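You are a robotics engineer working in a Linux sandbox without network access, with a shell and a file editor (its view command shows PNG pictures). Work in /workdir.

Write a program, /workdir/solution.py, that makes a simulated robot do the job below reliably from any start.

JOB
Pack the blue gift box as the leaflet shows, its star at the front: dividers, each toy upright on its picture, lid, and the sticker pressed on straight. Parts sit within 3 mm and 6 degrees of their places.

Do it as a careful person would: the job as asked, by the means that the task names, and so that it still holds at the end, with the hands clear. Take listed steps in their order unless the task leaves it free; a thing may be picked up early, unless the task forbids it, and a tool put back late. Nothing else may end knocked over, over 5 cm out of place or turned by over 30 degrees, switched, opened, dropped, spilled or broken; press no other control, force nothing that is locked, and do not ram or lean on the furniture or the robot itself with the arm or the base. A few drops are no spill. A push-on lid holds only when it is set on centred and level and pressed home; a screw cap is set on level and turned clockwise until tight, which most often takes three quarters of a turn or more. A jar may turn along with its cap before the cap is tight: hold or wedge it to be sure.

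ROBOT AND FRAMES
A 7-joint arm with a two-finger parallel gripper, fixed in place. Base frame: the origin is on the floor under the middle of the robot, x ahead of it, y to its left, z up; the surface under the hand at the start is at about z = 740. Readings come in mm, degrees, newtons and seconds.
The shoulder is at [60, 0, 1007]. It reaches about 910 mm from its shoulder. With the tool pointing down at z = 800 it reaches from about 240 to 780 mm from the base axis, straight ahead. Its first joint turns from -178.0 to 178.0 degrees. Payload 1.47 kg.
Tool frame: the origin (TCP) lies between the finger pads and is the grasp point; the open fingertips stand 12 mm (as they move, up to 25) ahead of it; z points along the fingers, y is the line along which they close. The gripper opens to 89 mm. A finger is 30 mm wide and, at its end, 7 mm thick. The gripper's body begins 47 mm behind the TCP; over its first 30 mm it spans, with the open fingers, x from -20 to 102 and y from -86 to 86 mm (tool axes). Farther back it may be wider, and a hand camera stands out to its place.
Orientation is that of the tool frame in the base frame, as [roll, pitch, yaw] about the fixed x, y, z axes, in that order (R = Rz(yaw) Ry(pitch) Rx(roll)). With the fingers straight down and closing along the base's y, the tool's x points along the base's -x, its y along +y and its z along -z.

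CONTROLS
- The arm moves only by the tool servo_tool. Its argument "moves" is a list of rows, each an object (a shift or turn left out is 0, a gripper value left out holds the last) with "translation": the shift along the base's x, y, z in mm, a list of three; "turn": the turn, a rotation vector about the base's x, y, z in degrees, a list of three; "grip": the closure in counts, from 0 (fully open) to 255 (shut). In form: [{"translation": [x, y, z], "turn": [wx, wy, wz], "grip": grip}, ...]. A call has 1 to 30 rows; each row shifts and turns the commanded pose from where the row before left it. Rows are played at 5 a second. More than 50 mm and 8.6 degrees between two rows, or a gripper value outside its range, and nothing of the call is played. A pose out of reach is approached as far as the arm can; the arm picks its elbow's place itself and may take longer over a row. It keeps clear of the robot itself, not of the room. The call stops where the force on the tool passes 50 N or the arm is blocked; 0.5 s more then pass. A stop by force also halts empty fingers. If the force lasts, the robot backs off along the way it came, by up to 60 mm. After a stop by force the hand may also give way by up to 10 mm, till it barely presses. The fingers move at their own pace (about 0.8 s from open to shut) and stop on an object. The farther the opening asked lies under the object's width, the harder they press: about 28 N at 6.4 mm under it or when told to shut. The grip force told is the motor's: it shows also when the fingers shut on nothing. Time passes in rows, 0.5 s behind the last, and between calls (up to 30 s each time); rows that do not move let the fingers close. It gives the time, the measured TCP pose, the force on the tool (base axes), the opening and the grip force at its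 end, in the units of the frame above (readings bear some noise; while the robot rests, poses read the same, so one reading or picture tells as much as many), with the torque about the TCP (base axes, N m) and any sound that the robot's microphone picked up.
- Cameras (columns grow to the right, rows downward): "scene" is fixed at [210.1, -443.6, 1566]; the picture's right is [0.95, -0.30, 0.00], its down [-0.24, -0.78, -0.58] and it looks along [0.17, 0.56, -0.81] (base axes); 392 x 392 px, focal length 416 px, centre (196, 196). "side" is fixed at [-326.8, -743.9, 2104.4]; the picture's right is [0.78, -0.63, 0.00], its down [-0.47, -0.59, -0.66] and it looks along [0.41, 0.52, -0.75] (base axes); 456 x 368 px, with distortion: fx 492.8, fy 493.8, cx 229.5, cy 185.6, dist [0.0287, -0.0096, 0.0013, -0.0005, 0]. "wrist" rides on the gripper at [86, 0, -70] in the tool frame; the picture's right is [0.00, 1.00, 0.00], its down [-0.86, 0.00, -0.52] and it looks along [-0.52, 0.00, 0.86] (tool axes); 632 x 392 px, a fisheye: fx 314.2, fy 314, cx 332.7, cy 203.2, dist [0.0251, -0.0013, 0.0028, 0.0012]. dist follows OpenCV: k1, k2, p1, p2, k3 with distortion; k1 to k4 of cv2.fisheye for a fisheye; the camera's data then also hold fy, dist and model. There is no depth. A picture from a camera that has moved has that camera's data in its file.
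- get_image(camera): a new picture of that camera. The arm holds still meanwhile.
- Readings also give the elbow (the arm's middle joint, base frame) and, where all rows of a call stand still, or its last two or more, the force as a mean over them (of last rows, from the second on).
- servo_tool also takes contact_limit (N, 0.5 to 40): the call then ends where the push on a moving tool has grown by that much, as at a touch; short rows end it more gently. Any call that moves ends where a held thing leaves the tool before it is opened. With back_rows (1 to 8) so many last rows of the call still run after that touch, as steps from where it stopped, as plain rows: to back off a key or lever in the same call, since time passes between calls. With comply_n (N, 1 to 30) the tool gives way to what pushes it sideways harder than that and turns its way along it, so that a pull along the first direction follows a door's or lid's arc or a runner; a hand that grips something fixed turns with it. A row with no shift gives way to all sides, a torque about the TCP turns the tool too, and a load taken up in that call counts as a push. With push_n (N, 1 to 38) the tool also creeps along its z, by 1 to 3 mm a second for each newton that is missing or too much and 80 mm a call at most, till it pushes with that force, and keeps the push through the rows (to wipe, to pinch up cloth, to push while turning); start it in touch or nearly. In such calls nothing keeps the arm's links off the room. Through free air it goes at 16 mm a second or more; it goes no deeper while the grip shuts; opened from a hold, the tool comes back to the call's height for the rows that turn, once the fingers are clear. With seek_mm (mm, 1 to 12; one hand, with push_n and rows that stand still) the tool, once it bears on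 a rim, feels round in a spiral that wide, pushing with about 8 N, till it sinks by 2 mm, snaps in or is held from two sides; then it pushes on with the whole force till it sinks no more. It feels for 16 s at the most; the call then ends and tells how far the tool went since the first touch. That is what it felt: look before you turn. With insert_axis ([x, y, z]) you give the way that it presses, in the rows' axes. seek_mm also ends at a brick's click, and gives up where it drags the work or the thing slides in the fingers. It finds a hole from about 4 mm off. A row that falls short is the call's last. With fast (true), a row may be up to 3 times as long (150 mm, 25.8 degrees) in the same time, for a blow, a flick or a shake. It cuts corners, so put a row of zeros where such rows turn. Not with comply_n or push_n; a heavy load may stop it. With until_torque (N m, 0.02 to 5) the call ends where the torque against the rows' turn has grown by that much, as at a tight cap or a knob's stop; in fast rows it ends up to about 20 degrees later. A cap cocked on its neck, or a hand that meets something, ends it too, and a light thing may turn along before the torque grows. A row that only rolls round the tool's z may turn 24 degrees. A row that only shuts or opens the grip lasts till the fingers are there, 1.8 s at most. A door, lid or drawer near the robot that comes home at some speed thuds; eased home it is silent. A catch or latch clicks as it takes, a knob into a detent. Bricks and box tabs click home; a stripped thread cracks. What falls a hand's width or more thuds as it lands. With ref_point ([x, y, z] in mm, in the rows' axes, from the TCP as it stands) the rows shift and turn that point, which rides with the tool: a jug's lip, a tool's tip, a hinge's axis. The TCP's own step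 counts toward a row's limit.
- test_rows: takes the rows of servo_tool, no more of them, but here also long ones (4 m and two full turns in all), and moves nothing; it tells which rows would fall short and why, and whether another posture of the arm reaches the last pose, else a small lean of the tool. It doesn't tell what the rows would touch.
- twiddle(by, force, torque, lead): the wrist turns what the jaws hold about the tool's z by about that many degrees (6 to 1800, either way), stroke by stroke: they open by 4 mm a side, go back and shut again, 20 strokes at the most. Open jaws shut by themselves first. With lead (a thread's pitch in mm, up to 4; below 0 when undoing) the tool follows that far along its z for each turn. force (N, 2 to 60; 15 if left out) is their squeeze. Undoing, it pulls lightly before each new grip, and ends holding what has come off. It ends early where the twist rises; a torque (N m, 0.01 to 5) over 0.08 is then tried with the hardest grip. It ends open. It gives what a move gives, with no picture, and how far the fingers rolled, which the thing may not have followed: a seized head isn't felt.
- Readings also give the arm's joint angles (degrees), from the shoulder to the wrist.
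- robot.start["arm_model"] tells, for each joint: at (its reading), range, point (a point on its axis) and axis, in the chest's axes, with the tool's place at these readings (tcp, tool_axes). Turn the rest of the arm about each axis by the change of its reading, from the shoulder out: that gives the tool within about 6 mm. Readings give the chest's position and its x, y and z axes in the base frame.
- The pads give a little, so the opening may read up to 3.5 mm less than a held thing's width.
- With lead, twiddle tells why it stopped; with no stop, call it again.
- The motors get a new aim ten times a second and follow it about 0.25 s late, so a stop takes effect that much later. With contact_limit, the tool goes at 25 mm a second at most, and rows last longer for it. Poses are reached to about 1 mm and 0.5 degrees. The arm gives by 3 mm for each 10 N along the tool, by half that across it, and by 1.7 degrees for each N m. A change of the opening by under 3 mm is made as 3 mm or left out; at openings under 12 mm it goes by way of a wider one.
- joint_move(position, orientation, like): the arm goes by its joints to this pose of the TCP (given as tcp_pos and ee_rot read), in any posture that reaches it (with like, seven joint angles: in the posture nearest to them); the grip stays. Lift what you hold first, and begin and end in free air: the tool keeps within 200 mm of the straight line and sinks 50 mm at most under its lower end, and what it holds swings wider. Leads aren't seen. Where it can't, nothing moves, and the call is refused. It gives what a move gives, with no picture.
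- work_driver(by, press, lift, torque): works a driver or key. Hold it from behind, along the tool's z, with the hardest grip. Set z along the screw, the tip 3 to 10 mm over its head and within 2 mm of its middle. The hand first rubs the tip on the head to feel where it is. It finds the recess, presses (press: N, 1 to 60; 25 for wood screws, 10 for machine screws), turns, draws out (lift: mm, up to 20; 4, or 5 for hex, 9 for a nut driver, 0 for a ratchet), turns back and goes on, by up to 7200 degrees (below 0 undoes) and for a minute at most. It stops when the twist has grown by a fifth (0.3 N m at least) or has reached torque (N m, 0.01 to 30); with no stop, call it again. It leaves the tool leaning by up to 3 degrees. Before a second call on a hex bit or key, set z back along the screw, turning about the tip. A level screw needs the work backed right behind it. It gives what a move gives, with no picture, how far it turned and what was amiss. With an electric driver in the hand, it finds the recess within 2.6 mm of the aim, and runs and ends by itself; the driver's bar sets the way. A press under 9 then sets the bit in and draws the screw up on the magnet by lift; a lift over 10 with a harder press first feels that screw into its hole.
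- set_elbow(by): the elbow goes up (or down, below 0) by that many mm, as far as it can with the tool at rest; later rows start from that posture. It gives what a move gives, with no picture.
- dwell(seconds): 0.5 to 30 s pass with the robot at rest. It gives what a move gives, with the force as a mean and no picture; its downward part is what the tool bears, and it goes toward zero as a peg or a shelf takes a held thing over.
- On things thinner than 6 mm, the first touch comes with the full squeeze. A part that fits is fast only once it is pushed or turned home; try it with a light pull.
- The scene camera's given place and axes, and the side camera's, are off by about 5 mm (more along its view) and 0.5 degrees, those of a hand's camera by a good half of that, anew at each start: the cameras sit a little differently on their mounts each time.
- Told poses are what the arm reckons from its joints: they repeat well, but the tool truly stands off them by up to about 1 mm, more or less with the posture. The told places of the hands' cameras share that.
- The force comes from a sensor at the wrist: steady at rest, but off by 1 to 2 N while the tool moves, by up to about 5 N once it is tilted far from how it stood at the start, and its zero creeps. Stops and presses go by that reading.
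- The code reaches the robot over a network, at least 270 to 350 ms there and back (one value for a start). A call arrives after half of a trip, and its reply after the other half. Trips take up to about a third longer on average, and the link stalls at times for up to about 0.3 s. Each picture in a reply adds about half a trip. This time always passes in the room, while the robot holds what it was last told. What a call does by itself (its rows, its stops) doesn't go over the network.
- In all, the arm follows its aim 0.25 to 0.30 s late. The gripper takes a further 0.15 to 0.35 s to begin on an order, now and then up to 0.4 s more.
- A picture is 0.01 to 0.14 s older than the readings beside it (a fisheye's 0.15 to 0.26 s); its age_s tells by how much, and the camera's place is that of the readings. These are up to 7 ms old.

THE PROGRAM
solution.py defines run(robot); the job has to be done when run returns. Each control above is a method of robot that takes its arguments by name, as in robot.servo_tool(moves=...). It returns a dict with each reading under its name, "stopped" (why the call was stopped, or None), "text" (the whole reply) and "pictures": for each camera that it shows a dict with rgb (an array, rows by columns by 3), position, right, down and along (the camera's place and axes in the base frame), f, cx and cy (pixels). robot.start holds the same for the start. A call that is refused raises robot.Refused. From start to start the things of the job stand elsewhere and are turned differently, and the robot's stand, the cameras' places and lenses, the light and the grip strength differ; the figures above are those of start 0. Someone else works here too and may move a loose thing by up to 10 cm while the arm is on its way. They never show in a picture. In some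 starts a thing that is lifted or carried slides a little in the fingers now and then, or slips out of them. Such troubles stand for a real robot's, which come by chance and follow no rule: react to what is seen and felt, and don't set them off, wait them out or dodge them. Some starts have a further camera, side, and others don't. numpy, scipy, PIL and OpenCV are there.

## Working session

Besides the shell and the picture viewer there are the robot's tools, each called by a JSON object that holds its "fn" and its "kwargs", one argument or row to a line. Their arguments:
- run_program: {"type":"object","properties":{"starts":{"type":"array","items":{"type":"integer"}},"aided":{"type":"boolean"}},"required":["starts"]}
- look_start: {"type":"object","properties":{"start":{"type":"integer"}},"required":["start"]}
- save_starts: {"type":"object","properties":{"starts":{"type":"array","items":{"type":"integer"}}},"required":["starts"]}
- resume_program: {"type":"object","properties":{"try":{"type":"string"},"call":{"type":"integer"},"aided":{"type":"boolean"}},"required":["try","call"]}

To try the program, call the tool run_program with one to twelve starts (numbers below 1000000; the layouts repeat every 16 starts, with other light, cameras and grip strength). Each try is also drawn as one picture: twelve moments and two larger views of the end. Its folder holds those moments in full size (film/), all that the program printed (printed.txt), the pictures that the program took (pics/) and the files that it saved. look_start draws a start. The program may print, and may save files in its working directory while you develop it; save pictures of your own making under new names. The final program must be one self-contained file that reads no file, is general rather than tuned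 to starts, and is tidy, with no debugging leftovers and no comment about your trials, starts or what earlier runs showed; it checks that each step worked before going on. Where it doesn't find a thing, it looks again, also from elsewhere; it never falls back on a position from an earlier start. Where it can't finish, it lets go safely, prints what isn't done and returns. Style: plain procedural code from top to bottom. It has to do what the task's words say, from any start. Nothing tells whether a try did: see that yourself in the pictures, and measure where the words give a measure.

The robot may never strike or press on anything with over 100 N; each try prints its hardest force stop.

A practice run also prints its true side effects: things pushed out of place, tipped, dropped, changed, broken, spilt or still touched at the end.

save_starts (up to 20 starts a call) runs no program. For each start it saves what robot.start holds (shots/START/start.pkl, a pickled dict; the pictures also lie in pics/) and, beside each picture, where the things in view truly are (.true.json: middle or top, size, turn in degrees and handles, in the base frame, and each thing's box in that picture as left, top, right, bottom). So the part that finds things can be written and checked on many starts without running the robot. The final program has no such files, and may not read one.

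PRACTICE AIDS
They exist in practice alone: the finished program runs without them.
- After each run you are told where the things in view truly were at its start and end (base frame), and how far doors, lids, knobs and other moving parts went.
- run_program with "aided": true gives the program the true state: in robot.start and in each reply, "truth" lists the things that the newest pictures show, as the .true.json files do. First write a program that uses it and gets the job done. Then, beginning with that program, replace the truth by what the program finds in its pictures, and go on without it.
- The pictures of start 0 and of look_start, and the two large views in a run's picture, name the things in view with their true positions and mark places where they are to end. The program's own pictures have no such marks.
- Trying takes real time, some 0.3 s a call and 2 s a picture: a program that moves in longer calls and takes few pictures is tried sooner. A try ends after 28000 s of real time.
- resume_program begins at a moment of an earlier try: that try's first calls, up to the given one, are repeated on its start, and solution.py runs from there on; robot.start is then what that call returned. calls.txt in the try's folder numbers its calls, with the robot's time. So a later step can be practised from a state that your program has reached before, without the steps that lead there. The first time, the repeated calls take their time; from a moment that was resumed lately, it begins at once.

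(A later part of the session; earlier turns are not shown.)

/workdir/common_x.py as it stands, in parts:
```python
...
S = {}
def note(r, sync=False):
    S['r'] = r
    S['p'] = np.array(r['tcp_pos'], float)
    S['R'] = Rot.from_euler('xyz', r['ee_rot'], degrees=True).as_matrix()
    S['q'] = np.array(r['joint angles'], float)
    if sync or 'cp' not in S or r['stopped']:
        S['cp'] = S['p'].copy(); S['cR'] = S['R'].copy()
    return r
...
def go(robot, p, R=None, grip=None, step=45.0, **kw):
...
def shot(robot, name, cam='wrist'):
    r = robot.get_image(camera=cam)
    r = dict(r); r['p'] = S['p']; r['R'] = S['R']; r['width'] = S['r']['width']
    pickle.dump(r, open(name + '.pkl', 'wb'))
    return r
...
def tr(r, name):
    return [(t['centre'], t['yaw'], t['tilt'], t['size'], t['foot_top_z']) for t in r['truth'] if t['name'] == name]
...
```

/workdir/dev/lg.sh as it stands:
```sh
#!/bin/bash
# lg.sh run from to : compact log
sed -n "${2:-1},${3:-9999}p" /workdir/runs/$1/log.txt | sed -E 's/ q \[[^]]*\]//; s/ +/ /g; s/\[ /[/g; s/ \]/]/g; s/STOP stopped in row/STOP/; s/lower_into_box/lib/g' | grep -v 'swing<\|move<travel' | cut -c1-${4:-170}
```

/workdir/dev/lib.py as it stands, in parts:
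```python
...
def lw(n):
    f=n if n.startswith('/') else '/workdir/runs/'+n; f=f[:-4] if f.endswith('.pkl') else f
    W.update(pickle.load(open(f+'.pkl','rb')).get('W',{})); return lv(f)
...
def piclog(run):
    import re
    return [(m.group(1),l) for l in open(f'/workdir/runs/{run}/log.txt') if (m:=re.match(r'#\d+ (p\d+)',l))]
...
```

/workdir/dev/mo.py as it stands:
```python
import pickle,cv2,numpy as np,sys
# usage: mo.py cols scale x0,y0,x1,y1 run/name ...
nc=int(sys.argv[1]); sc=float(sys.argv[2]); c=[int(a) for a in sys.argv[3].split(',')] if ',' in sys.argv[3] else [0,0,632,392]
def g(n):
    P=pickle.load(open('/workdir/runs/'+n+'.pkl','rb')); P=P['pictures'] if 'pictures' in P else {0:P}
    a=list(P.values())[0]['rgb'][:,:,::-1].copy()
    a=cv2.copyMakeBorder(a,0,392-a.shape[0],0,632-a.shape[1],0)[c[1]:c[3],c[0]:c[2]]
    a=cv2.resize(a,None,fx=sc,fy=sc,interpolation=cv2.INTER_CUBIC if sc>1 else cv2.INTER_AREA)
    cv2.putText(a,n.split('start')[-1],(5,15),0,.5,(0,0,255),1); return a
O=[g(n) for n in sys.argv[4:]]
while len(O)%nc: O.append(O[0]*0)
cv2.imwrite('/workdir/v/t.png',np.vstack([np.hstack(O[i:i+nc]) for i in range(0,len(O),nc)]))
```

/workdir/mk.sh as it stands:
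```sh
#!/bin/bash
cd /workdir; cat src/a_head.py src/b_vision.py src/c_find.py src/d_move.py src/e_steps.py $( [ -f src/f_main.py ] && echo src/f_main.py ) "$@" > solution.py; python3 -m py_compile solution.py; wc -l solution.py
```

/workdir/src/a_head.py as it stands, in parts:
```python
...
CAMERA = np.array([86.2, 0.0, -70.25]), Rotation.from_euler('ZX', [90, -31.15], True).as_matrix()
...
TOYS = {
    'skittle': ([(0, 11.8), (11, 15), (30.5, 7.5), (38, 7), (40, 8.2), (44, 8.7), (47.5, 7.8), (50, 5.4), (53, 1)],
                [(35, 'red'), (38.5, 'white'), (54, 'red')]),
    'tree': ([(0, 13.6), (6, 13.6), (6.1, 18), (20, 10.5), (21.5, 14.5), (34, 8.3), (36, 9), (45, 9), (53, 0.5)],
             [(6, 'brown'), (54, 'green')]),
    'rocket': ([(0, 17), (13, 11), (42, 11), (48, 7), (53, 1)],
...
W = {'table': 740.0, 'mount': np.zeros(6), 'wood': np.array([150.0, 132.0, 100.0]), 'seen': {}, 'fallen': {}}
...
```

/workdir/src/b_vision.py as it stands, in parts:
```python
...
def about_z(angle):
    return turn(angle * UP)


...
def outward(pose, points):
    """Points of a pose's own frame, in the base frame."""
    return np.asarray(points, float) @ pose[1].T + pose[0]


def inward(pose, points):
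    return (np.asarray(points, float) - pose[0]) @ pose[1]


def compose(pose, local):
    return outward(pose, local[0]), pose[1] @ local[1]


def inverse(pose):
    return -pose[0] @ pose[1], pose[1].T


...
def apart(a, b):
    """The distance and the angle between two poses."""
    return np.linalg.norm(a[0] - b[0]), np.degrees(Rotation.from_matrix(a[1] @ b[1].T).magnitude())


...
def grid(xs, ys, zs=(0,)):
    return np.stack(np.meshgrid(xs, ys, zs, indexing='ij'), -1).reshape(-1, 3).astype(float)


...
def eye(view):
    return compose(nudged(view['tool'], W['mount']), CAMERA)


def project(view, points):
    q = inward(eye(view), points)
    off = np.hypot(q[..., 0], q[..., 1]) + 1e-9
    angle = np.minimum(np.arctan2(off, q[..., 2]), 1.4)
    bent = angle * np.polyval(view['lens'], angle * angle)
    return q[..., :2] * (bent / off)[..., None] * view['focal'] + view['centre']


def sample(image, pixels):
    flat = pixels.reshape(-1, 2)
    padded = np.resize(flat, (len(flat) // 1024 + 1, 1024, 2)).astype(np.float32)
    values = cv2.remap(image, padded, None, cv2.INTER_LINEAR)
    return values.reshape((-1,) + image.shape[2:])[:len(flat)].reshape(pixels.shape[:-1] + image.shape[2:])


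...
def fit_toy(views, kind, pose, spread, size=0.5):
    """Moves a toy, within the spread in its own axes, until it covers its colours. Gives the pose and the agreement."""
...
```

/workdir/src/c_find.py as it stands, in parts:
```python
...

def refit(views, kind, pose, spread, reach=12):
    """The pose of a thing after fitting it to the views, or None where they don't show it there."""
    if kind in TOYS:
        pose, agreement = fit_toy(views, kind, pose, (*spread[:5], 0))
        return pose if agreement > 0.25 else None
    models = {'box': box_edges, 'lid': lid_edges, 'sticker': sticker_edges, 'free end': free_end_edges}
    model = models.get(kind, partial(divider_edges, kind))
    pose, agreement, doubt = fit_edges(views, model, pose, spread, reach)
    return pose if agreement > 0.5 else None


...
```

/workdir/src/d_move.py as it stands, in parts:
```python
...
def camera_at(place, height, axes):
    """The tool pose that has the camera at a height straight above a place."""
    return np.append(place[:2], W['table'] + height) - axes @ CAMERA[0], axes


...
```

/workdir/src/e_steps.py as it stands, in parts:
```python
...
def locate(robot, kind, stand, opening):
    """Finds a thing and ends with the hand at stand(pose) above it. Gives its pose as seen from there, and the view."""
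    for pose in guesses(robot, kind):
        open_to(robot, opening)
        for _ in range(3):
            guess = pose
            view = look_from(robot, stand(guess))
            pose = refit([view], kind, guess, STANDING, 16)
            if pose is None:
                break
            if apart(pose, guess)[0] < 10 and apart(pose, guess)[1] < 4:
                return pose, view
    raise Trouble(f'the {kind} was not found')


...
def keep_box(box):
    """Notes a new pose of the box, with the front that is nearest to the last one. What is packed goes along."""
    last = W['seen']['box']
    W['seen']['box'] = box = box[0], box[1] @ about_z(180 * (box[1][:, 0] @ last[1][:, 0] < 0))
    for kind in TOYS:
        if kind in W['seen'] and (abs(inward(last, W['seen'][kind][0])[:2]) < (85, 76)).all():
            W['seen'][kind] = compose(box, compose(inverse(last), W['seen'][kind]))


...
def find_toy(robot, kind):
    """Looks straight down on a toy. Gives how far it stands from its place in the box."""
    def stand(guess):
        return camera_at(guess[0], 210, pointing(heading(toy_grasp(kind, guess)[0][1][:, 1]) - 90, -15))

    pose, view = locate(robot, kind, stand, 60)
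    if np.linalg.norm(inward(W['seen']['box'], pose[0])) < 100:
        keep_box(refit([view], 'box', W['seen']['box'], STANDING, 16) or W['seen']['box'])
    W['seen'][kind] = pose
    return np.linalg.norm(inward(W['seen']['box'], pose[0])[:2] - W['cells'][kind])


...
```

View /workdir/v/t.png

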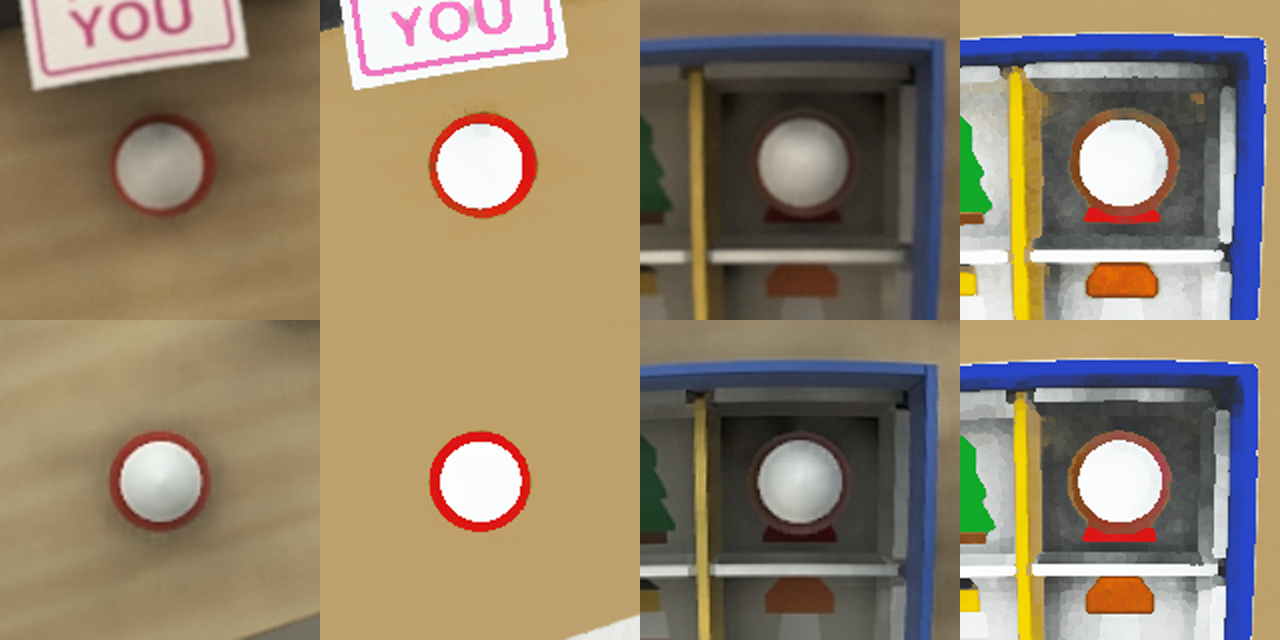

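```bash
cd /workdir; cat >> src/b_vision.py <<'E'


def centre_toy(view, kind, pose):
    """Seen from straight above, a standing toy is a set of circles. Gives the pose at their centre, and their roundness."""
    camera = eye(view)[0]
    widest = max(radius * (camera[2] - pose[0][2]) / (camera[2] - pose[0][2] + 26 - height)
                 for height, radius in TOYS[kind][0])
    spokes = np.array([about_z(angle)[:, 0] for angle in range(0, 360, 10)])
    logs = np.log(view['rgb'] + 10)
    place = pose[0]
    for step, count in ((1.2, 8), (0.3, 4), (0.1, 3)):
        places = place + step * grid(range(-count, count + 1), range(-count, count + 1))
        circles = np.arange(3, widest + 2.5, max(step, 0.4))[:, None, None] * spokes
        slopes = np.diff(sample(logs, project(view, places[:, None, None] + circles)), axis=1)
        even = (slopes.mean(2) ** 2).sum((1, 2))
        place = places[even.argmax()]
    return (place, pose[1]), even.max() / (slopes[even.argmax()] ** 2).mean(1).sum()
E
cd dev; cat > t8.py <<'E'
from lib import *
import re
for run in sys.argv[1:]:
  for n,l in piclog(run):
    if 'find_toy' not in l or 'guesses' in l: continue
    v=lw(f'{run}/{n}'); c=eye(v)[0]
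    if abs(c[2]-950)>5: continue
    t=min([t for t in v['rec']['truth'] if 'wooden' in t['name']],key=lambda t:np.linalg.norm(t['centre'][:2]-c[:2])); kind=t['name'][7:]
    p=np.r_[c[:2],W['table']+26+4*(t['foot_top_z'][0]>742)],np.eye(3)
    t0=time.time(); a,r=centre_toy(v,kind,p); t1=time.time(); b,q=fit_toy([v],kind,p,(15,15,0,0,0,0))
    print(run,n,kind,'off',(t['centre']-c)[:2],'sym',(a[0]-t['centre'])[:2],round(r,2),'cls',(b[0]-t['centre'])[:2],round(q,2),round(t1-t0,2))
E
python3 t8.py 024_start0 024_start2
```

```text
024_start0 p026 rocket off [-0.07  5.07] sym [-0.83  0.43] 0.94 cls [-0.93  0.18] 0.66 0.03
024_start0 p028 rocket off [-0.82  2.57] sym [-0.28 -0.17] 0.86 cls [-0.43 -0.57] -0.04 0.02
024_start0 p031 skittle off [ -2.44 -16.94] sym [-7.46  6.34] 0.34 cls [-1.06  0.19] 0.84 0.02
024_start0 p038 skittle off [6.05 2.55] sym [-0.85 -0.15] 0.68 cls [-0.55 -0.05] 0.86 0.02
024_start0 p045 rocket off [1.6  3.12] sym [-0.5   0.48] 0.85 cls [-0.85  0.13] -0.02 0.02
024_start0 p046 lighthouse off [-59.03  79.98] sym [ 65.33 -86.78] 0.38 cls [ 63.28 -65.98] -0.58 0.02
024_start0 p047 rocket off [-1.74  2.1 ] sym [-0.26  0.2 ] 0.82 cls [-0.26 -0.1 ] -0.01 0.02
024_start0 p050 skittle off [ -3.43 -17.73] sym [2.13 9.03] 0.33 cls [-1.32 -0.02] 0.85 0.02
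024_start0 p057 skittle off [5.25 2.65] sym [-0.95 -0.35] 0.68 cls [-0.75 -0.4 ] 0.86 0.02
024_start0 p064 lighthouse off [-58.62  74.79] sym [ 66.92 -85.89] 0.36 cls [ 63.37 -64.04] -0.56 0.02
024_start0 p065 rocket off [-2.42 -1.51] sym [-0.38 -0.19] 0.79 cls [-0.08  0.01] -0.02 0.02
024_start0 p066 rocket off [-0.92  1.89] sym [-0.38  0.01] 0.84 cls [-1.08  0.11] -0.01 0.02
024_start0 p069 skittle off [ -5.37 -18.19] sym [2.87 8.89] 0.32 cls [-0.88  0.94] 0.84 0.02
024_start0 p076 rocket off [1.   5.82] sym [-0.6   0.38] 0.83 cls [-0.75  0.18] 0.02 0.02
024_start0 p077 skittle off [10.82 -1.8 ] sym [-1.62  0.8 ] 0.66 cls [-0.82  0.8 ] 0.86 0.02
024_start0 p084 lighthouse off [-58.74  79.09] sym [ 66.64 -86.69] 0.34 cls [ 63.49 -65.59] -0.6 0.02
024_start0 p085 rocket off [-2.23 -0.91] sym [-0.27  0.01] 0.82 cls [-0.27  0.16] -0.02 0.02
024_start0 p086 rocket off [-0.93  1.89] sym [-0.17  0.21] 0.85 cls [-0.32  0.11] -0.01 0.02
024_start0 p089 skittle off [ -2.53 -17.13] sym [2.23 8.83] 0.33 cls [-1.47 -0.12] 0.83 0.02
024_start0 p096 rocket off [0.51 5.92] sym [-0.51  0.28] 0.81 cls [-2.51  0.08] -0.0 0.02
024_start0 p097 skittle off [5.46 2.87] sym [-0.86 -0.27] 0.69 cls [-0.46 -0.12] 0.85 0.02
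024_start0 p104 lighthouse off [-60.12  80.4 ] sym [ 65.62 -86.7 ] 0.39 cls [ 63.62 -72.4 ] -0.51 0.02
024_start0 p105 rocket off [1.63 3.51] sym [-0.13  0.09] 0.85 cls [-0.13 -0.26] 0.0 0.02
024_start0 p106 rocket off [-0.44  2.7 ] sym [-0.56 -0.1 ] 0.85 cls [-0.81 -0.2 ] 0.01 0.02
024_start0 p109 skittle off [ -2.74 -17.54] sym [2.14 8.84] 0.31 cls [-1.26  0.29] 0.83 0.02
024_start0 p116 rocket off [-0.17  4.92] sym [-0.83  0.58] 0.81 cls [-1.83  0.33] -0.01 0.02
024_start0 p117 skittle off [5.56 2.66] sym [-0.66 -0.36] 0.68 cls [-0.56 -0.41] 0.86 0.02
024_start0 p124 rocket off [1.83 4.32] sym [-0.43  0.18] 0.82 cls [-0.33 -0.07] -0.0 0.02
024_start0 p125 lighthouse off [-58.93  79.58] sym [ 65.43 -86.78] 0.37 cls [ 64.68 -66.08] -0.57 0.02
024_start0 p126 rocket off [-0.54  2.68] sym [-0.16  0.12] 0.85 cls [-0.21 -0.18] -0.02 0.02
024_start0 p129 skittle off [ -2.54 -17.44] sym [2.44 8.54] 0.33 cls [-1.21 -0.31] 0.84 0.02
024_start0 p136 skittle off [10.52 -1.3 ] sym [-1.32  0.5 ] 0.64 cls [-0.52  0.3 ] 0.86 0.02
024_start0 p143 rocket off [14.2   3.27] sym [-14.8    5.73] 0.3 cls [-0.7   0.48] 0.41 0.02
024_start0 p144 rocket off [-1.44  1.88] sym [-0.26  0.02] 0.83 cls [-0.56  0.12] -0.02 0.02
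024_start0 p145 lighthouse off [-59.34  76.48] sym [ 49.54 -67.38] 0.35 cls [ 63.59 -70.23] -0.45 0.02
```

```bash
cd /workdir; python3 - <<'E'
c=open('src/c_find.py').read()
c=c.replace("""        pose, agreement = fit_toy(views, kind, pose, (*spread[:5], 0))
        return pose if agreement > 0.25 else None
""","""        rough, agreement = fit_toy(views, kind, pose, (*spread[:5], 0))
        if agreement > 0.25 and apart(rough, pose)[0] > 6:
            return rough
        pose, roundness = centre_toy(views[0], kind, pose)
        return pose if roundness > 0.5 and (agreement > 0.25 or within_box(pose[0])) else None
""")
c=c.replace("def refit(",'''def within_box(place):
    return (abs(inward(W['seen']['box'], place)[:2]) < (85, 76)).all()


def refit(''')
open('src/c_find.py','w').write(c)
d=open('src/d_move.py').read()
d=d.replace("- axes @ CAMERA[0], axes","- axes @ (CAMERA[0] + W['mount'][:3]), axes")
open('src/d_move.py','w').write(d)
e=open('src/e_steps.py').read()
e=e.replace("if apart(pose, guess)[0] < 10 and apart(pose, guess)[1] < 4:","if np.less_equal(apart(pose, guess), (6, 4)).all():")
e=e.replace("""    W['seen']['box'] = box = box[0], box[1] @ about_z(180 * (box[1][:, 0] @ last[1][:, 0] < 0))
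    for kind in TOYS:
        if kind in W['seen'] and (abs(inward(last, W['seen'][kind][0])[:2]) < (85, 76)).all():
            W['seen'][kind] = compose(box, compose(inverse(last), W['seen'][kind]))
""","""    box = box[0], box[1] @ about_z(180 * (box[1][:, 0] @ last[1][:, 0] < 0))
    packed = {kind: pose for kind, pose in W['seen'].items() if kind in TOYS and within_box(pose[0])}
    W['seen'].update({kind: (outward(box, inward(last, pose[0])), pose[1]) for kind, pose in packed.items()}, box=box)
""")
e=e.replace("if np.linalg.norm(inward(W['seen']['box'], pose[0])) < 100:","if within_box(pose[0]):")
open('src/e_steps.py','w').write(e)
E
./mk.sh dev/dbg.py
```

```text
1147 solution.py
```

{"fn": "run_program", "kwargs": {
  "starts": [0,2],
  "aided": true
}}

```text
start 0: the program ran to its end; ended at 1133 s after 658 calls; force stops 0; side effects: none; picture: runs/025_start0/film.png
truly, at the start (base frame, mm): toy gift box middle [479.0, 163.0, 771.0], turned -89.0 degrees; long divider middle [356.0, 451.0, 763.0], turned -77.0 degrees; short divider middle [323.0, 444.0, 763.0], turned -77.0 degrees; long divider middle [423.0, 466.0, 763.0], turned -77.0 degrees; short divider middle [390.0, 459.0, 763.0], turned -77.0 degrees; wooden skittle middle [333.0, -241.0, 766.0], turned -172.0 degrees; wooden tree middle [415.0, -26.0, 766.0], turned -120.0 degrees; wooden rocket middle [562.0, -111.0, 766.0], turned -168.0 degrees; wooden bell middle [590.0, 23.0, 766.0], turned 13.0 degrees; wooden lighthouse middle [356.0, 197.0, 766.0], turned 69.0 degrees; wooden toadstool middle [279.0, 25.0, 766.0], turned -101.0 degrees; wooden drum middle [290.0, 252.0, 763.0], turned -27.0 degrees; wooden cupcake middle [349.0, 280.0, 766.0], turned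 -160.0 degrees; wooden tower middle [391.0, -210.0, 766.0], turned -69.0 degrees; ribboned lid middle [547.0, 405.0, 762.0], turned -90.0 degrees; gift sticker middle [610.0, -116.0, 816.0], turned -96.0 degrees
truly, at the end (base frame, mm): toy gift box middle [479.0, 160.0, 771.0], turned -89.0 degrees; long divider middle [504.0, 161.0, 762.0], turned -89.0 degrees; short divider middle [480.0, 132.0, 762.0], turned -179.0 degrees; long divider middle [454.0, 159.0, 762.0], turned -89.0 degrees; short divider middle [478.0, 188.0, 762.0], turned -178.0 degrees; wooden skittle middle [527.0, 216.0, 770.0], turned -126.0 degrees; wooden tree middle [528.0, 161.0, 770.0], turned -119.0 degrees; wooden rocket middle [530.0, 106.0, 770.0], turned -152.0 degrees; wooden bell middle [477.0, 215.0, 770.0], turned 101.0 degrees; wooden lighthouse middle [479.0, 160.0, 770.0], turned 40.0 degrees; wooden toadstool middle [480.0, 105.0, 770.0], turned -9.0 degrees; wooden drum middle [429.0, 214.0, 767.0], turned -72.0 degrees; wooden cupcake middle [429.0, 159.0, 770.0], turned 155.0 degrees; wooden tower middle [430.0, 103.0, 770.0], turned -38.0 degrees; ribboned lid middle [564.0, 467.0, 762.0], turned -89.0 degrees; gift sticker middle [610.0, -116.0, 816.0], turned -96.0 degrees
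T 435 the lid would not go on
T 491 the lid would not go on
T 547 the lid would not go on
T 569 the fingers missed the lid
! 598 move<lift<take lid 867 3: the held thing left the too
T 598 the lid slipped out of the fingers
T 647 the lid would not go on
GAVE UP the lid would not go on
cpu 48 pics 92

start 2: the program ran to its end; ended at 789 s after 436 calls; force stops 0; side effects: none; picture: runs/025_start2/film.png
truly, at the start (base frame, mm): toy gift box middle [251.0, 545.0, 771.0], turned -51.0 degrees; long divider middle [14.0, 604.0, 763.0], turned -48.0 degrees; short divider middle [-11.0, 582.0, 763.0], turned -48.0 degrees; long divider middle [65.0, 650.0, 763.0], turned -48.0 degrees; short divider middle [39.0, 627.0, 763.0], turned -48.0 degrees; wooden skittle middle [481.0, 356.0, 766.0], turned 91.0 degrees; wooden tree middle [306.0, 380.0, 766.0], turned -129.0 degrees; wooden rocket middle [424.0, 163.0, 766.0], turned -35.0 degrees; wooden bell middle [421.0, 558.0, 766.0], turned -173.0 degrees; wooden lighthouse middle [311.0, 671.0, 766.0], turned -41.0 degrees; wooden toadstool middle [479.0, 261.0, 766.0], turned 160.0 degrees; wooden drum middle [376.0, 477.0, 763.0], turned -106.0 degrees; wooden cupcake middle [340.0, 301.0, 766.0], turned 135.0 degrees; wooden tower middle [510.0, 153.0, 766.0], turned 159.0 degrees; ribboned lid middle [153.0, 749.0, 762.0], turned -48.0 degrees; gift sticker middle [517.0, 441.0, 816.0], turned -75.0 degrees
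truly, at the end (base frame, mm): toy gift box middle [253.0, 556.0, 771.0], turned -51.0 degrees; long divider middle [234.0, 541.0, 762.0], turned -51.0 degrees; short divider middle [235.0, 578.0, 762.0], turned -141.0 degrees; long divider middle [272.0, 572.0, 762.0], turned -51.0 degrees; short divider middle [271.0, 536.0, 762.0], turned -141.0 degrees; wooden skittle middle [256.0, 630.0, 770.0], turned 85.0 degrees; wooden tree middle [291.0, 587.0, 770.0], turned -144.0 degrees; wooden rocket middle [327.0, 546.0, 770.0], turned -21.0 degrees; wooden bell middle [218.0, 599.0, 770.0], turned -98.0 degrees; wooden lighthouse middle [253.0, 557.0, 770.0], turned -56.0 degrees; wooden toadstool middle [288.0, 514.0, 770.0], turned -96.0 degrees; wooden drum middle [179.0, 568.0, 767.0], turned -108.0 degrees; wooden cupcake middle [214.0, 526.0, 770.0], turned 135.0 degrees; wooden tower middle [250.0, 482.0, 770.0], turned 174.0 degrees; ribboned lid middle [253.0, 557.0, 806.0], turned -51.0 degrees; gift sticker middle [517.0, 441.0, 816.0], turned -75.0 degrees
cpu 41 pics 61
```

```bash
cd /workdir; grep -h "find_toy.*ERR" runs/025_start*/log.txt | tr -s ' '; n=$(grep -n -m1 "close_lid" runs/025_start0/log.txt | cut -d: -f1); dev/lg.sh 025_start0 $((n-3)) $((n+60)) 170; grep -n "refit lid\|measure_load lid\|sink" runs/025_start2/log.txt | tail -5
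```

```text
 find_toy rocket 0.1 ERR [0.1 0.1] true [ 0.4 -0.5]
 find_toy tree 0.3 ERR [ 0.2 -0.1] true [0.9 0.5]
 find_toy skittle 0.4 ERR [ 0.4 -0.1] true [0.4 0.5]
 find_toy toadstool 0.5 ERR [-0.4 -0.3] true [-0.5 0. ]
 find_toy lighthouse 0.5 ERR [-0.3 0.4] true [0. 0.]
 find_toy bell 0.7 ERR [ 0.1 -0.7] true [ 0.5 -0. ]
 find_toy tower 1.0 ERR [-0.3 -1. ] true [-0.4 -0.5]
 find_toy cupcake 0.6 ERR [-0.2 -0.6] true [ 0.2 -0.5]
 find_toy drum 1.9 ERR [1.2 1.5] true [0.7 1.4]
 find_toy rocket 1.5 ERR [-0.9 1.2] true [-0.4 0.9]
 find_toy tree 0.3 ERR [ 0.1 -0.3] true [ 0.6 -0.5]
 find_toy skittle 1.1 ERR [ 1. -0.5] true [ 1.4 -0.4]
 find_toy toadstool 1.3 ERR [-0.7 1.1] true [-0.2 0.7]
 find_toy lighthouse 0.6 ERR [-0.5 0.4] true [0. 0.]
 find_toy bell 0.5 ERR [0.1 0.4] true [0.1 0.7]
 find_toy tower 0.4 ERR [-0.2 0.3] true [-0. 0.5]
 find_toy cupcake 1.1 ERR [-1.1 -0.1] true [-0.5 0.5]
 find_toy drum 0.5 ERR [-0.3 -0.3] true [-0.9 0.1]
 #390 702s move<lift<travel [477.0, 171.6, 929.7] F [-0.9, -0.2, -0.6] w 88.4
#393 p053 locate<find_box<close_lid 
 refit box [480.9 164.8 740.2] [0. 0. -89.] d [-0.2 0.4 0.] q 1.00 TRUE [481.0, 165.0, 771.0] -89.0 tilt 0
 #394 710s grip<open_to<locate [522.8, 182.2, 924.7] F [-0.2, 0.1, -0.2] w 35.9
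#397 p054 locate<close_lid 
 refit lid [546.1 405.5 741.3] [0. 0. 90.] d [0.6 0.7 0.] q 0.99 TRUE [547.0, 405.0, 762.0] -90.0 tilt 0
 #399 716s move<take<close_lid [546.6, 406.1, 822.3] F [-0.3, -0.1, 0.9] w 35.9
 #400 718s move<take<close_lid [545.7, 405.5, 791.9] F [-0.5, 0.2, -0.1] w 35.9
 #401 720s grip<take<close_lid [545.7, 405.4, 791.9] F [-0.5, 0.2, 0.1] w 18.9
 #402 722s move<lift<take [545.7, 405.5, 822.1] F [-0.4, 0.2, -1.1] w 18.9
 #403 724s move<lift<take [545.7, 405.9, 866.5] F [-0.5, -0.1, -0.8] w 18.9
 #404 725s move<lift<travel [545.6, 405.2, 930.5] F [-0.4, 0.1, -0.9] w 18.9
#407 p055 line_up<close_lid HELD ribboned lid [-0.2 -0.5 29.9] tilt 0 w 18.9
 refit lid [480.6 165.1 842.1] [0.2 -0.4 -88.8] d [-0.4 -0.3 -0.7] q 0.91 TRUE [481.0, 165.0, 864.0] -89.0 tilt 0
 measure_load lid [0.4 -0.3 51.6] [-179.8 0.4 -180.]
 #408 730s move<close_lid [481.1, 164.5, 864.3] F [-0.4, -0.5, -0.9] w 18.9
 #409 733s move<sink<close_lid [481.2, 164.5, 847.6] F [-0.9, -0.8, -2.2] w 18.9 STOP 8: the force on the tool changed by
 sink 12.8
 #410 734s move<lift<close_lid [481.3, 164.3, 871.1] F [-0.4, -0.1, -1.1] w 18.9
#412 p056 line_up<close_lid HELD ribboned lid [0.4 0.5 29.2] tilt 1 w 18.9
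 refit lid [481.3 164. 844.3] [0. 0.1 -88.8] d [-0. 0. -0.] q 0.92 TRUE [482.0, 164.0, 867.0] -89.0 tilt 1
 measure_load lid [0.4 -0.3 51.6] [-179.8 0.3 -180.]
 #413 737s move<close_lid [481.9, 164.3, 866.3] F [-0.5, -0.3, -1.2] w 18.9
 #414 740s move<sink<close_lid [481.4, 164.1, 848.1] F [-1.3, -0.1, -2.2] w 18.9 STOP 9: the force on the tool changed by
 sink 13.3
 #415 741s move<lift<close_lid [481.6, 164.0, 870.9] F [-0.4, 0.0, -1.0] w 18.9
#417 p057 line_up<close_lid HELD ribboned lid [-0.8 0.7 29.2] tilt 1 w 18.9
 refit lid [481. 163.8 843.5] [0. 0.1 -88.8] d [-0. 0. -0.] q 0.92 TRUE [482.0, 163.0, 866.0] -89.0 tilt 1
 measure_load lid [0.4 -0.3 51.6] [-179.8 0.3 -180.]
 #418 744s move<close_lid [483.0, 162.6, 866.2] F [-0.3, -0.1, -0.7] w 18.9
 #419 747s move<sink<close_lid [483.2, 163.1, 853.5] F [-0.6, -0.2, -0.7] w 18.9 STOP 7: the force on the tool changed by
 sink 18.7
 #420 748s move<lift<close_lid [482.6, 162.8, 870.1] F [-0.1, -0.2, -1.3] w 18.9
#422 p058 line_up<close_lid HELD ribboned lid [-0.3 0.5 29.1] tilt 1 w 18.9
 refit lid [480.2 164. 843.4] [-0.4 0.1 -88.8] d [0. -0.1 0.2] q 0.90 TRUE [481.0, 164.0, 866.0] -89.0 tilt 1
 measure_load lid [0.4 -0.3 51.5] [-180. 0.4 180.]
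 #423 751s move<close_lid [480.1, 164.7, 865.7] F [-0.7, -0.1, -1.2] w 18.9
 #424 754s move<sink<close_lid [479.5, 164.5, 846.2] F [-0.4, 0.0, -3.9] w 18.9 STOP 9: the force on the tool changed by
 sink 11.5
 #425 755s move<lift<close_lid [480.3, 164.9, 871.3] F [-0.3, 0.1, -1.0] w 18.9
#427 p059 line_up<close_lid HELD ribboned lid [0.5 0.7 28.9] tilt 0 w 18.9
 refit lid [481. 164.6 844.6] [0.7 -0.4 -89.4] d [0.2 0.2 0.] q 0.91 TRUE [482.0, 165.0, 867.0] -89.0 tilt 0
 measure_load lid [0.2 -0.2 51.4] [-179.6 0.7 -180.]
 #428 758s move<close_lid [481.0, 163.5, 866.8] F [-0.3, 0.0, -1.1] w 18.9
 #429 761s move<sink<close_lid [481.1, 163.5, 851.1] F [-0.6, -0.8, 0.2] w 18.9 STOP 8: the force on the tool changed by
 sink 16.5
 #430 762s move<lift<close_lid [481.3, 163.7, 870.0] F [-0.4, -0.1, -0.9] w 18.9
#432 p060 line_up<close_lid HELD ribboned lid [-0.2 1. 29.1] tilt 1 w 18.9
 refit lid [480.6 164.7 843.8] [-0.1 0.7 -88.8] d [-0.4 0. 0.] q 0.90 TRUE [482.0, 164.0, 866.0] -89.0 tilt 1
 measure_load lid [0.6 -0.2 51.4] [-179.6 -0.2 179.9]
 #433 765s move<close_lid [482.3, 165.5, 865.0] F [-0.4, 0.2, -0.9] w 18.9
 #434 768s move<sink<close_lid [481.5, 165.6, 847.5] F [-1.4, -0.5, -2.2] w 18.9 STOP 9: the force on the tool changed by
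571:    refit lid [252.3 555.7 843.4] [ -0.1  -0.1 -50.1] d [ 0.2 -0.2  1.1] q 0.96 TRUE [252.0, 555.0, 867.0] -50.0 tilt 0
572:    measure_load lid [-7.5 -0.2 52.7] [180.   15.1 179.9]
574: #427 771s move<sink<close_lid [256.5, 550.5, 843.7] F [-0.4, -1.9, 2.9] w 18.7 q [62, 25, 4, 106, 16, 42, -74]
575: #428 773s move<sink<close_lid [256.5, 550.8, 836.0] F [0.1, -1.3, 0.9] w 18.7 q [62, 26, 5, 106, 17, 41, -75] STOP 9: the force on the tool changed by
576:    sink 0.3
```

```bash
cd /workdir; cat common_x.py > solution.py; cat >> solution.py <<'E'
def run(robot):
    r = note(robot.start)
    for k in range(14):
        go(robot, S['cp'] - [0,0,1.5]); r=S['r']
        print(S['cp'][2].round(1), r['tcp_pos'], r['ee_rot'], r['contact_force'], r['wrist_torque'], r['width'], [l for l in r['text'].split('\n') if 'heard' in l])
        if r['contact_force'][2]>36: break
    print(tr(shot(robot,'a'),'ribboned lid'))
    for k in range(12):
        go(robot, S['cp'] + [0,0,1.5]); r=S['r']
        print(S['cp'][2].round(1), r['tcp_pos'], r['contact_force'])
    print(tr(shot(robot,'b'),'ribboned lid'), tr(shot(robot,'b','scene'),'toy gift box'))
E
```

```text
(no output)
```

{"fn": "resume_program", "kwargs": {
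  "try": "runs/025_start0",
  "call": 409,
  "aided": true
}}

```text
start 0: the program ran to its end; ended at 759 s after 29 calls; force stops 0; side effects: tb lid is still touched; picture: runs/026_start0/film.png
truly, at the start (base frame, mm): toy gift box middle [479.0, 163.0, 771.0], turned -89.0 degrees; long divider middle [356.0, 451.0, 763.0], turned -77.0 degrees; short divider middle [323.0, 444.0, 763.0], turned -77.0 degrees; long divider middle [423.0, 466.0, 763.0], turned -77.0 degrees; short divider middle [390.0, 459.0, 763.0], turned -77.0 degrees; wooden skittle middle [333.0, -241.0, 766.0], turned -172.0 degrees; wooden tree middle [415.0, -26.0, 766.0], turned -120.0 degrees; wooden rocket middle [562.0, -111.0, 766.0], turned -168.0 degrees; wooden bell middle [590.0, 23.0, 766.0], turned 13.0 degrees; wooden lighthouse middle [356.0, 197.0, 766.0], turned 69.0 degrees; wooden toadstool middle [279.0, 25.0, 766.0], turned -101.0 degrees; wooden drum middle [290.0, 252.0, 763.0], turned -27.0 degrees; wooden cupcake middle [349.0, 280.0, 766.0], turned -160.0 degrees; wooden tower middle [391.0, -210.0, 766.0], turned -69.0 degrees; ribboned lid middle [547.0, 405.0, 762.0], turned -90.0 degrees; gift sticker middle [610.0, -116.0, 816.0], turned -96.0 degrees
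truly, at the end (base frame, mm): toy gift box middle [481.0, 160.0, 771.0], turned -89.0 degrees; long divider middle [505.0, 161.0, 762.0], turned -89.0 degrees; short divider middle [482.0, 132.0, 762.0], turned -179.0 degrees; short divider middle [480.0, 187.0, 762.0], turned -179.0 degrees; wooden skittle middle [529.0, 215.0, 770.0], turned -126.0 degrees; wooden tree middle [531.0, 159.0, 770.0], turned -119.0 degrees; wooden rocket middle [531.0, 103.0, 770.0], turned -153.0 degrees; wooden bell middle [481.0, 220.0, 770.0], turned 101.0 degrees; wooden lighthouse middle [482.0, 165.0, 770.0], turned 39.0 degrees; wooden toadstool middle [482.0, 103.0, 770.0], turned -8.0 degrees; wooden drum middle [431.0, 219.0, 767.0], turned -74.0 degrees; wooden cupcake middle [433.0, 164.0, 770.0], turned 155.0 degrees; wooden tower middle [433.0, 109.0, 770.0], turned -39.0 degrees; ribboned lid middle [481.0, 164.0, 825.0], turned -89.0 degrees; gift sticker middle [610.0, -116.0, 816.0], turned -96.0 degrees; leaflet middle [750.0, 192.0, 873.0], turned -92.0 degrees
852.5 [482.1, 164.4, 853.9] [-179.9, -0.2, 90.9] [-0.6, 1.2, 1.8] [0.06, -0.06, -0.01] 18.9 []
851.0 [482.2, 164.4, 853.7] [-179.8, -0.1, 90.8] [-2.5, -0.4, 6.5] [-0.02, 0.06, 0.03] 18.9 []
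849.5 [482.4, 164.4, 853.6] [-179.8, 0.0, 90.8] [-3.1, -0.6, 8.2] [-0.03, 0.11, -0.01] 18.9 []
848.0 [482.5, 164.5, 853.5] [-179.8, -0.1, 90.8] [-2.5, -1.4, 9.8] [-0.04, 0.12, 0.03] 18.9 []
846.5 [482.6, 164.6, 853.1] [-179.8, 0.0, 90.8] [-3.8, -1.9, 13.4] [-0.08, 0.17, 0.04] 18.9 []
845.0 [482.8, 164.6, 853.1] [-179.9, -0.1, 90.8] [-4.1, -1.1, 14.8] [-0.02, 0.19, -0.01] 18.9 []
843.5 [483.0, 164.7, 853.0] [-179.9, -0.1, 90.8] [-4.7, -1.0, 16.7] [-0.1, 0.21, -0.01] 18.9 []
842.0 [483.3, 164.9, 852.9] [-180.0, 0.0, 90.8] [-6.1, -1.3, 20.6] [-0.16, 0.25, -0.03] 18.9 []
840.5 [483.6, 165.0, 852.8] [179.9, 0.0, 90.8] [-5.4, -2.0, 21.9] [-0.18, 0.24, -0.01] 18.9 []
839.0 [484.2, 165.3, 852.4] [179.9, -0.1, 90.8] [-5.9, -1.2, 23.7] [-0.14, 0.28, -0.01] 19.1 []
837.5 [484.9, 165.7, 851.8] [179.9, -0.2, 90.8] [-5.9, -0.9, 25.8] [-0.1, 0.3, 0.01] 19.1 []
836.0 [485.8, 166.2, 851.4] [179.8, -0.2, 90.8] [-5.0, -1.1, 27.2] [-0.14, 0.34, -0.02] 19.5 []
834.5 [486.2, 166.4, 850.9] [179.8, -0.4, 90.8] [-5.6, -0.3, 29.1] [-0.13, 0.38, -0.03] 19.5 []
833.0 [485.9, 166.3, 849.0] [179.9, -0.5, 90.7] [-4.8, -1.7, 28.4] [-0.06, 0.42, -0.03] 19.5 []
[([486.0, 166.0, 823.0], -89.0, 3, [184.0, 166.0, 45.0], [794.0, 852.0])]
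834.5 [486.2, 166.3, 849.0] [-3.4, -1.0, 25.9]
836.0 [486.3, 166.3, 849.1] [-1.7, -0.4, 21.9]
837.5 [486.2, 166.1, 849.1] [-0.7, 0.1, 19.8]
839.0 [486.1, 166.1, 849.2] [0.6, 0.8, 16.0]
840.5 [486.1, 166.0, 849.3] [1.8, 1.3, 14.0]
842.0 [485.9, 165.9, 849.4] [3.2, 1.7, 10.2]
843.5 [485.7, 165.8, 849.5] [2.5, 2.6, 8.6]
845.0 [485.5, 165.4, 849.6] [2.8, 2.5, 6.9]
846.5 [484.0, 164.6, 849.5] [1.9, 0.7, 4.6]
848.0 [483.5, 164.5, 849.6] [1.3, 0.7, 3.3]
849.5 [481.2, 164.2, 848.9] [-0.3, 0.3, -1.1]
851.0 [481.5, 164.5, 850.8] [-0.2, -0.2, -0.8]
[([481.0, 164.0, 825.0], -89.0, 2, [184.0, 166.0, 45.0], [798.0, 853.0])] [([481.0, 160.0, 771.0], -89.0, 0, [176.0, 158.0, 62.0], [740.0, 802.0])]
```

```bash
cd /workdir; for r in 006 007 008 009 010; do echo == $r; grep -n -i "lid" runs/${r}_start0/printed.txt | head -8 | cut -c1-220; done; grep -n -i -A22 "lid" ex4.py | head -60; grep -h "lib" <(for s in 1 2 4; do dev/lg.sh 017_start$s | grep -B12 "press" | grep "move<l"; done)
```

```text
== 006
== 007
== 008
== 009
== 010
9:        r = robot.get_image(camera='wrist'); print(tr(r, 'ribboned lid'))
10-        go(robot, [p[0], p[1], 875])
11-    go(robot, [480, 0, 950], grip=cnt(24))
12-    th = 45; h = -6
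13-    R = pinch(h, th, 1); u = Rz(h) @ [1, 0, 0]
14-    tip = np.array([610, -116, 815.5]) - 13 * u + [0, 0, 1]
15-    P = tip - 25 * R[:, 2]
16-    P0 = P - 30 * u + [0, 0, 70]
17-    q, e, _ = ik(M, P0, R, [azi(P), 0, 0, 130, 0, -20, -90])
18-    note(robot.joint_move(position=P0.tolist(), orientation=Rot.from_matrix(R).as_euler('xyz', degrees=True).tolist(), like=q.tolist()), True); show('pre'); shot(robot, 's0')
19-    go(robot, P - 25 * u); shot(robot, 's1')
20-    go(robot, P, step=5); show('in'); shot(robot, 's2')
21-    grip(robot, 255); show('shut'); r = shot(robot, 's3'); print(tr(r, 'gift sticker'))
22-    for k in range(4):
23-        go(robot, P + (k + 1) * (np.array([0, 0, 8.]) - 2 * u), step=2); show('peel'); r = shot(robot, f's{4 + k}'); print(tr(r, 'gift sticker'))
24-    go(robot, S['cp'] + [0, 0, 60]); r = shot(robot, 's8'); print(tr(r, 'gift sticker')); shot(robot, 'sc', 'scene')
 #397 639s move<lib<close_lid [439.5, 189.5, 864.4] F [-0.7, 0.7, -1.0] w 19.2
 #398 640s move<lib<close_lid [440.1, 189.6, 857.6] F [0.0, 0.9, -0.7] w 19.2
 #399 643s move<lift<lib [440.3, 189.4, 845.6] F [-0.1, 0.7, -0.5] w 19.2 STOP
 #417 694s move<lib<close_lid [250.8, 544.8, 867.0] F [-0.1, -0.6, -0.8] w 18.7
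 #418 696s move<lib<close_lid [250.9, 544.5, 858.3] F [0.0, -0.4, -0.6] w 18.7
 #419 700s move<lift<lib [250.8, 543.6, 834.6] F [0.2, 0.7, -0.5] w 18.7 STOP
 #364 573s move<lib<close_lid [223.3, 522.6, 866.6] F [-0.1, 0.2, -1.0] w 18.8
 #365 575s move<lib<close_lid [223.1, 522.9, 857.2] F [-0.2, 0.2, -0.6] w 18.8
 #366 579s move<lift<lib [223.8, 523.0, 835.6] F [-0.2, 0.3, -0.4] w 18.8 STOP
```

```bash
cd /workdir; grep -n "^409\|^41[0-9]\|^42[0-4]" runs/025_start0/calls.txt | cut -c1-300 | head -8; cd dev; python3 mo.py 2 1.5 0 025_start0/p054 025_start0/p055 025_start0/p053 025_start0/p075
```

```text
409:409 732.6 s servo_tool
410:410 734.2 s servo_tool
411:411 735.3 s servo_tool
412:412 735.6 s get_image
413:413 737.1 s servo_tool
414:414 739.7 s servo_tool
415:415 741.3 s servo_tool
416:416 742.4 s servo_tool
```

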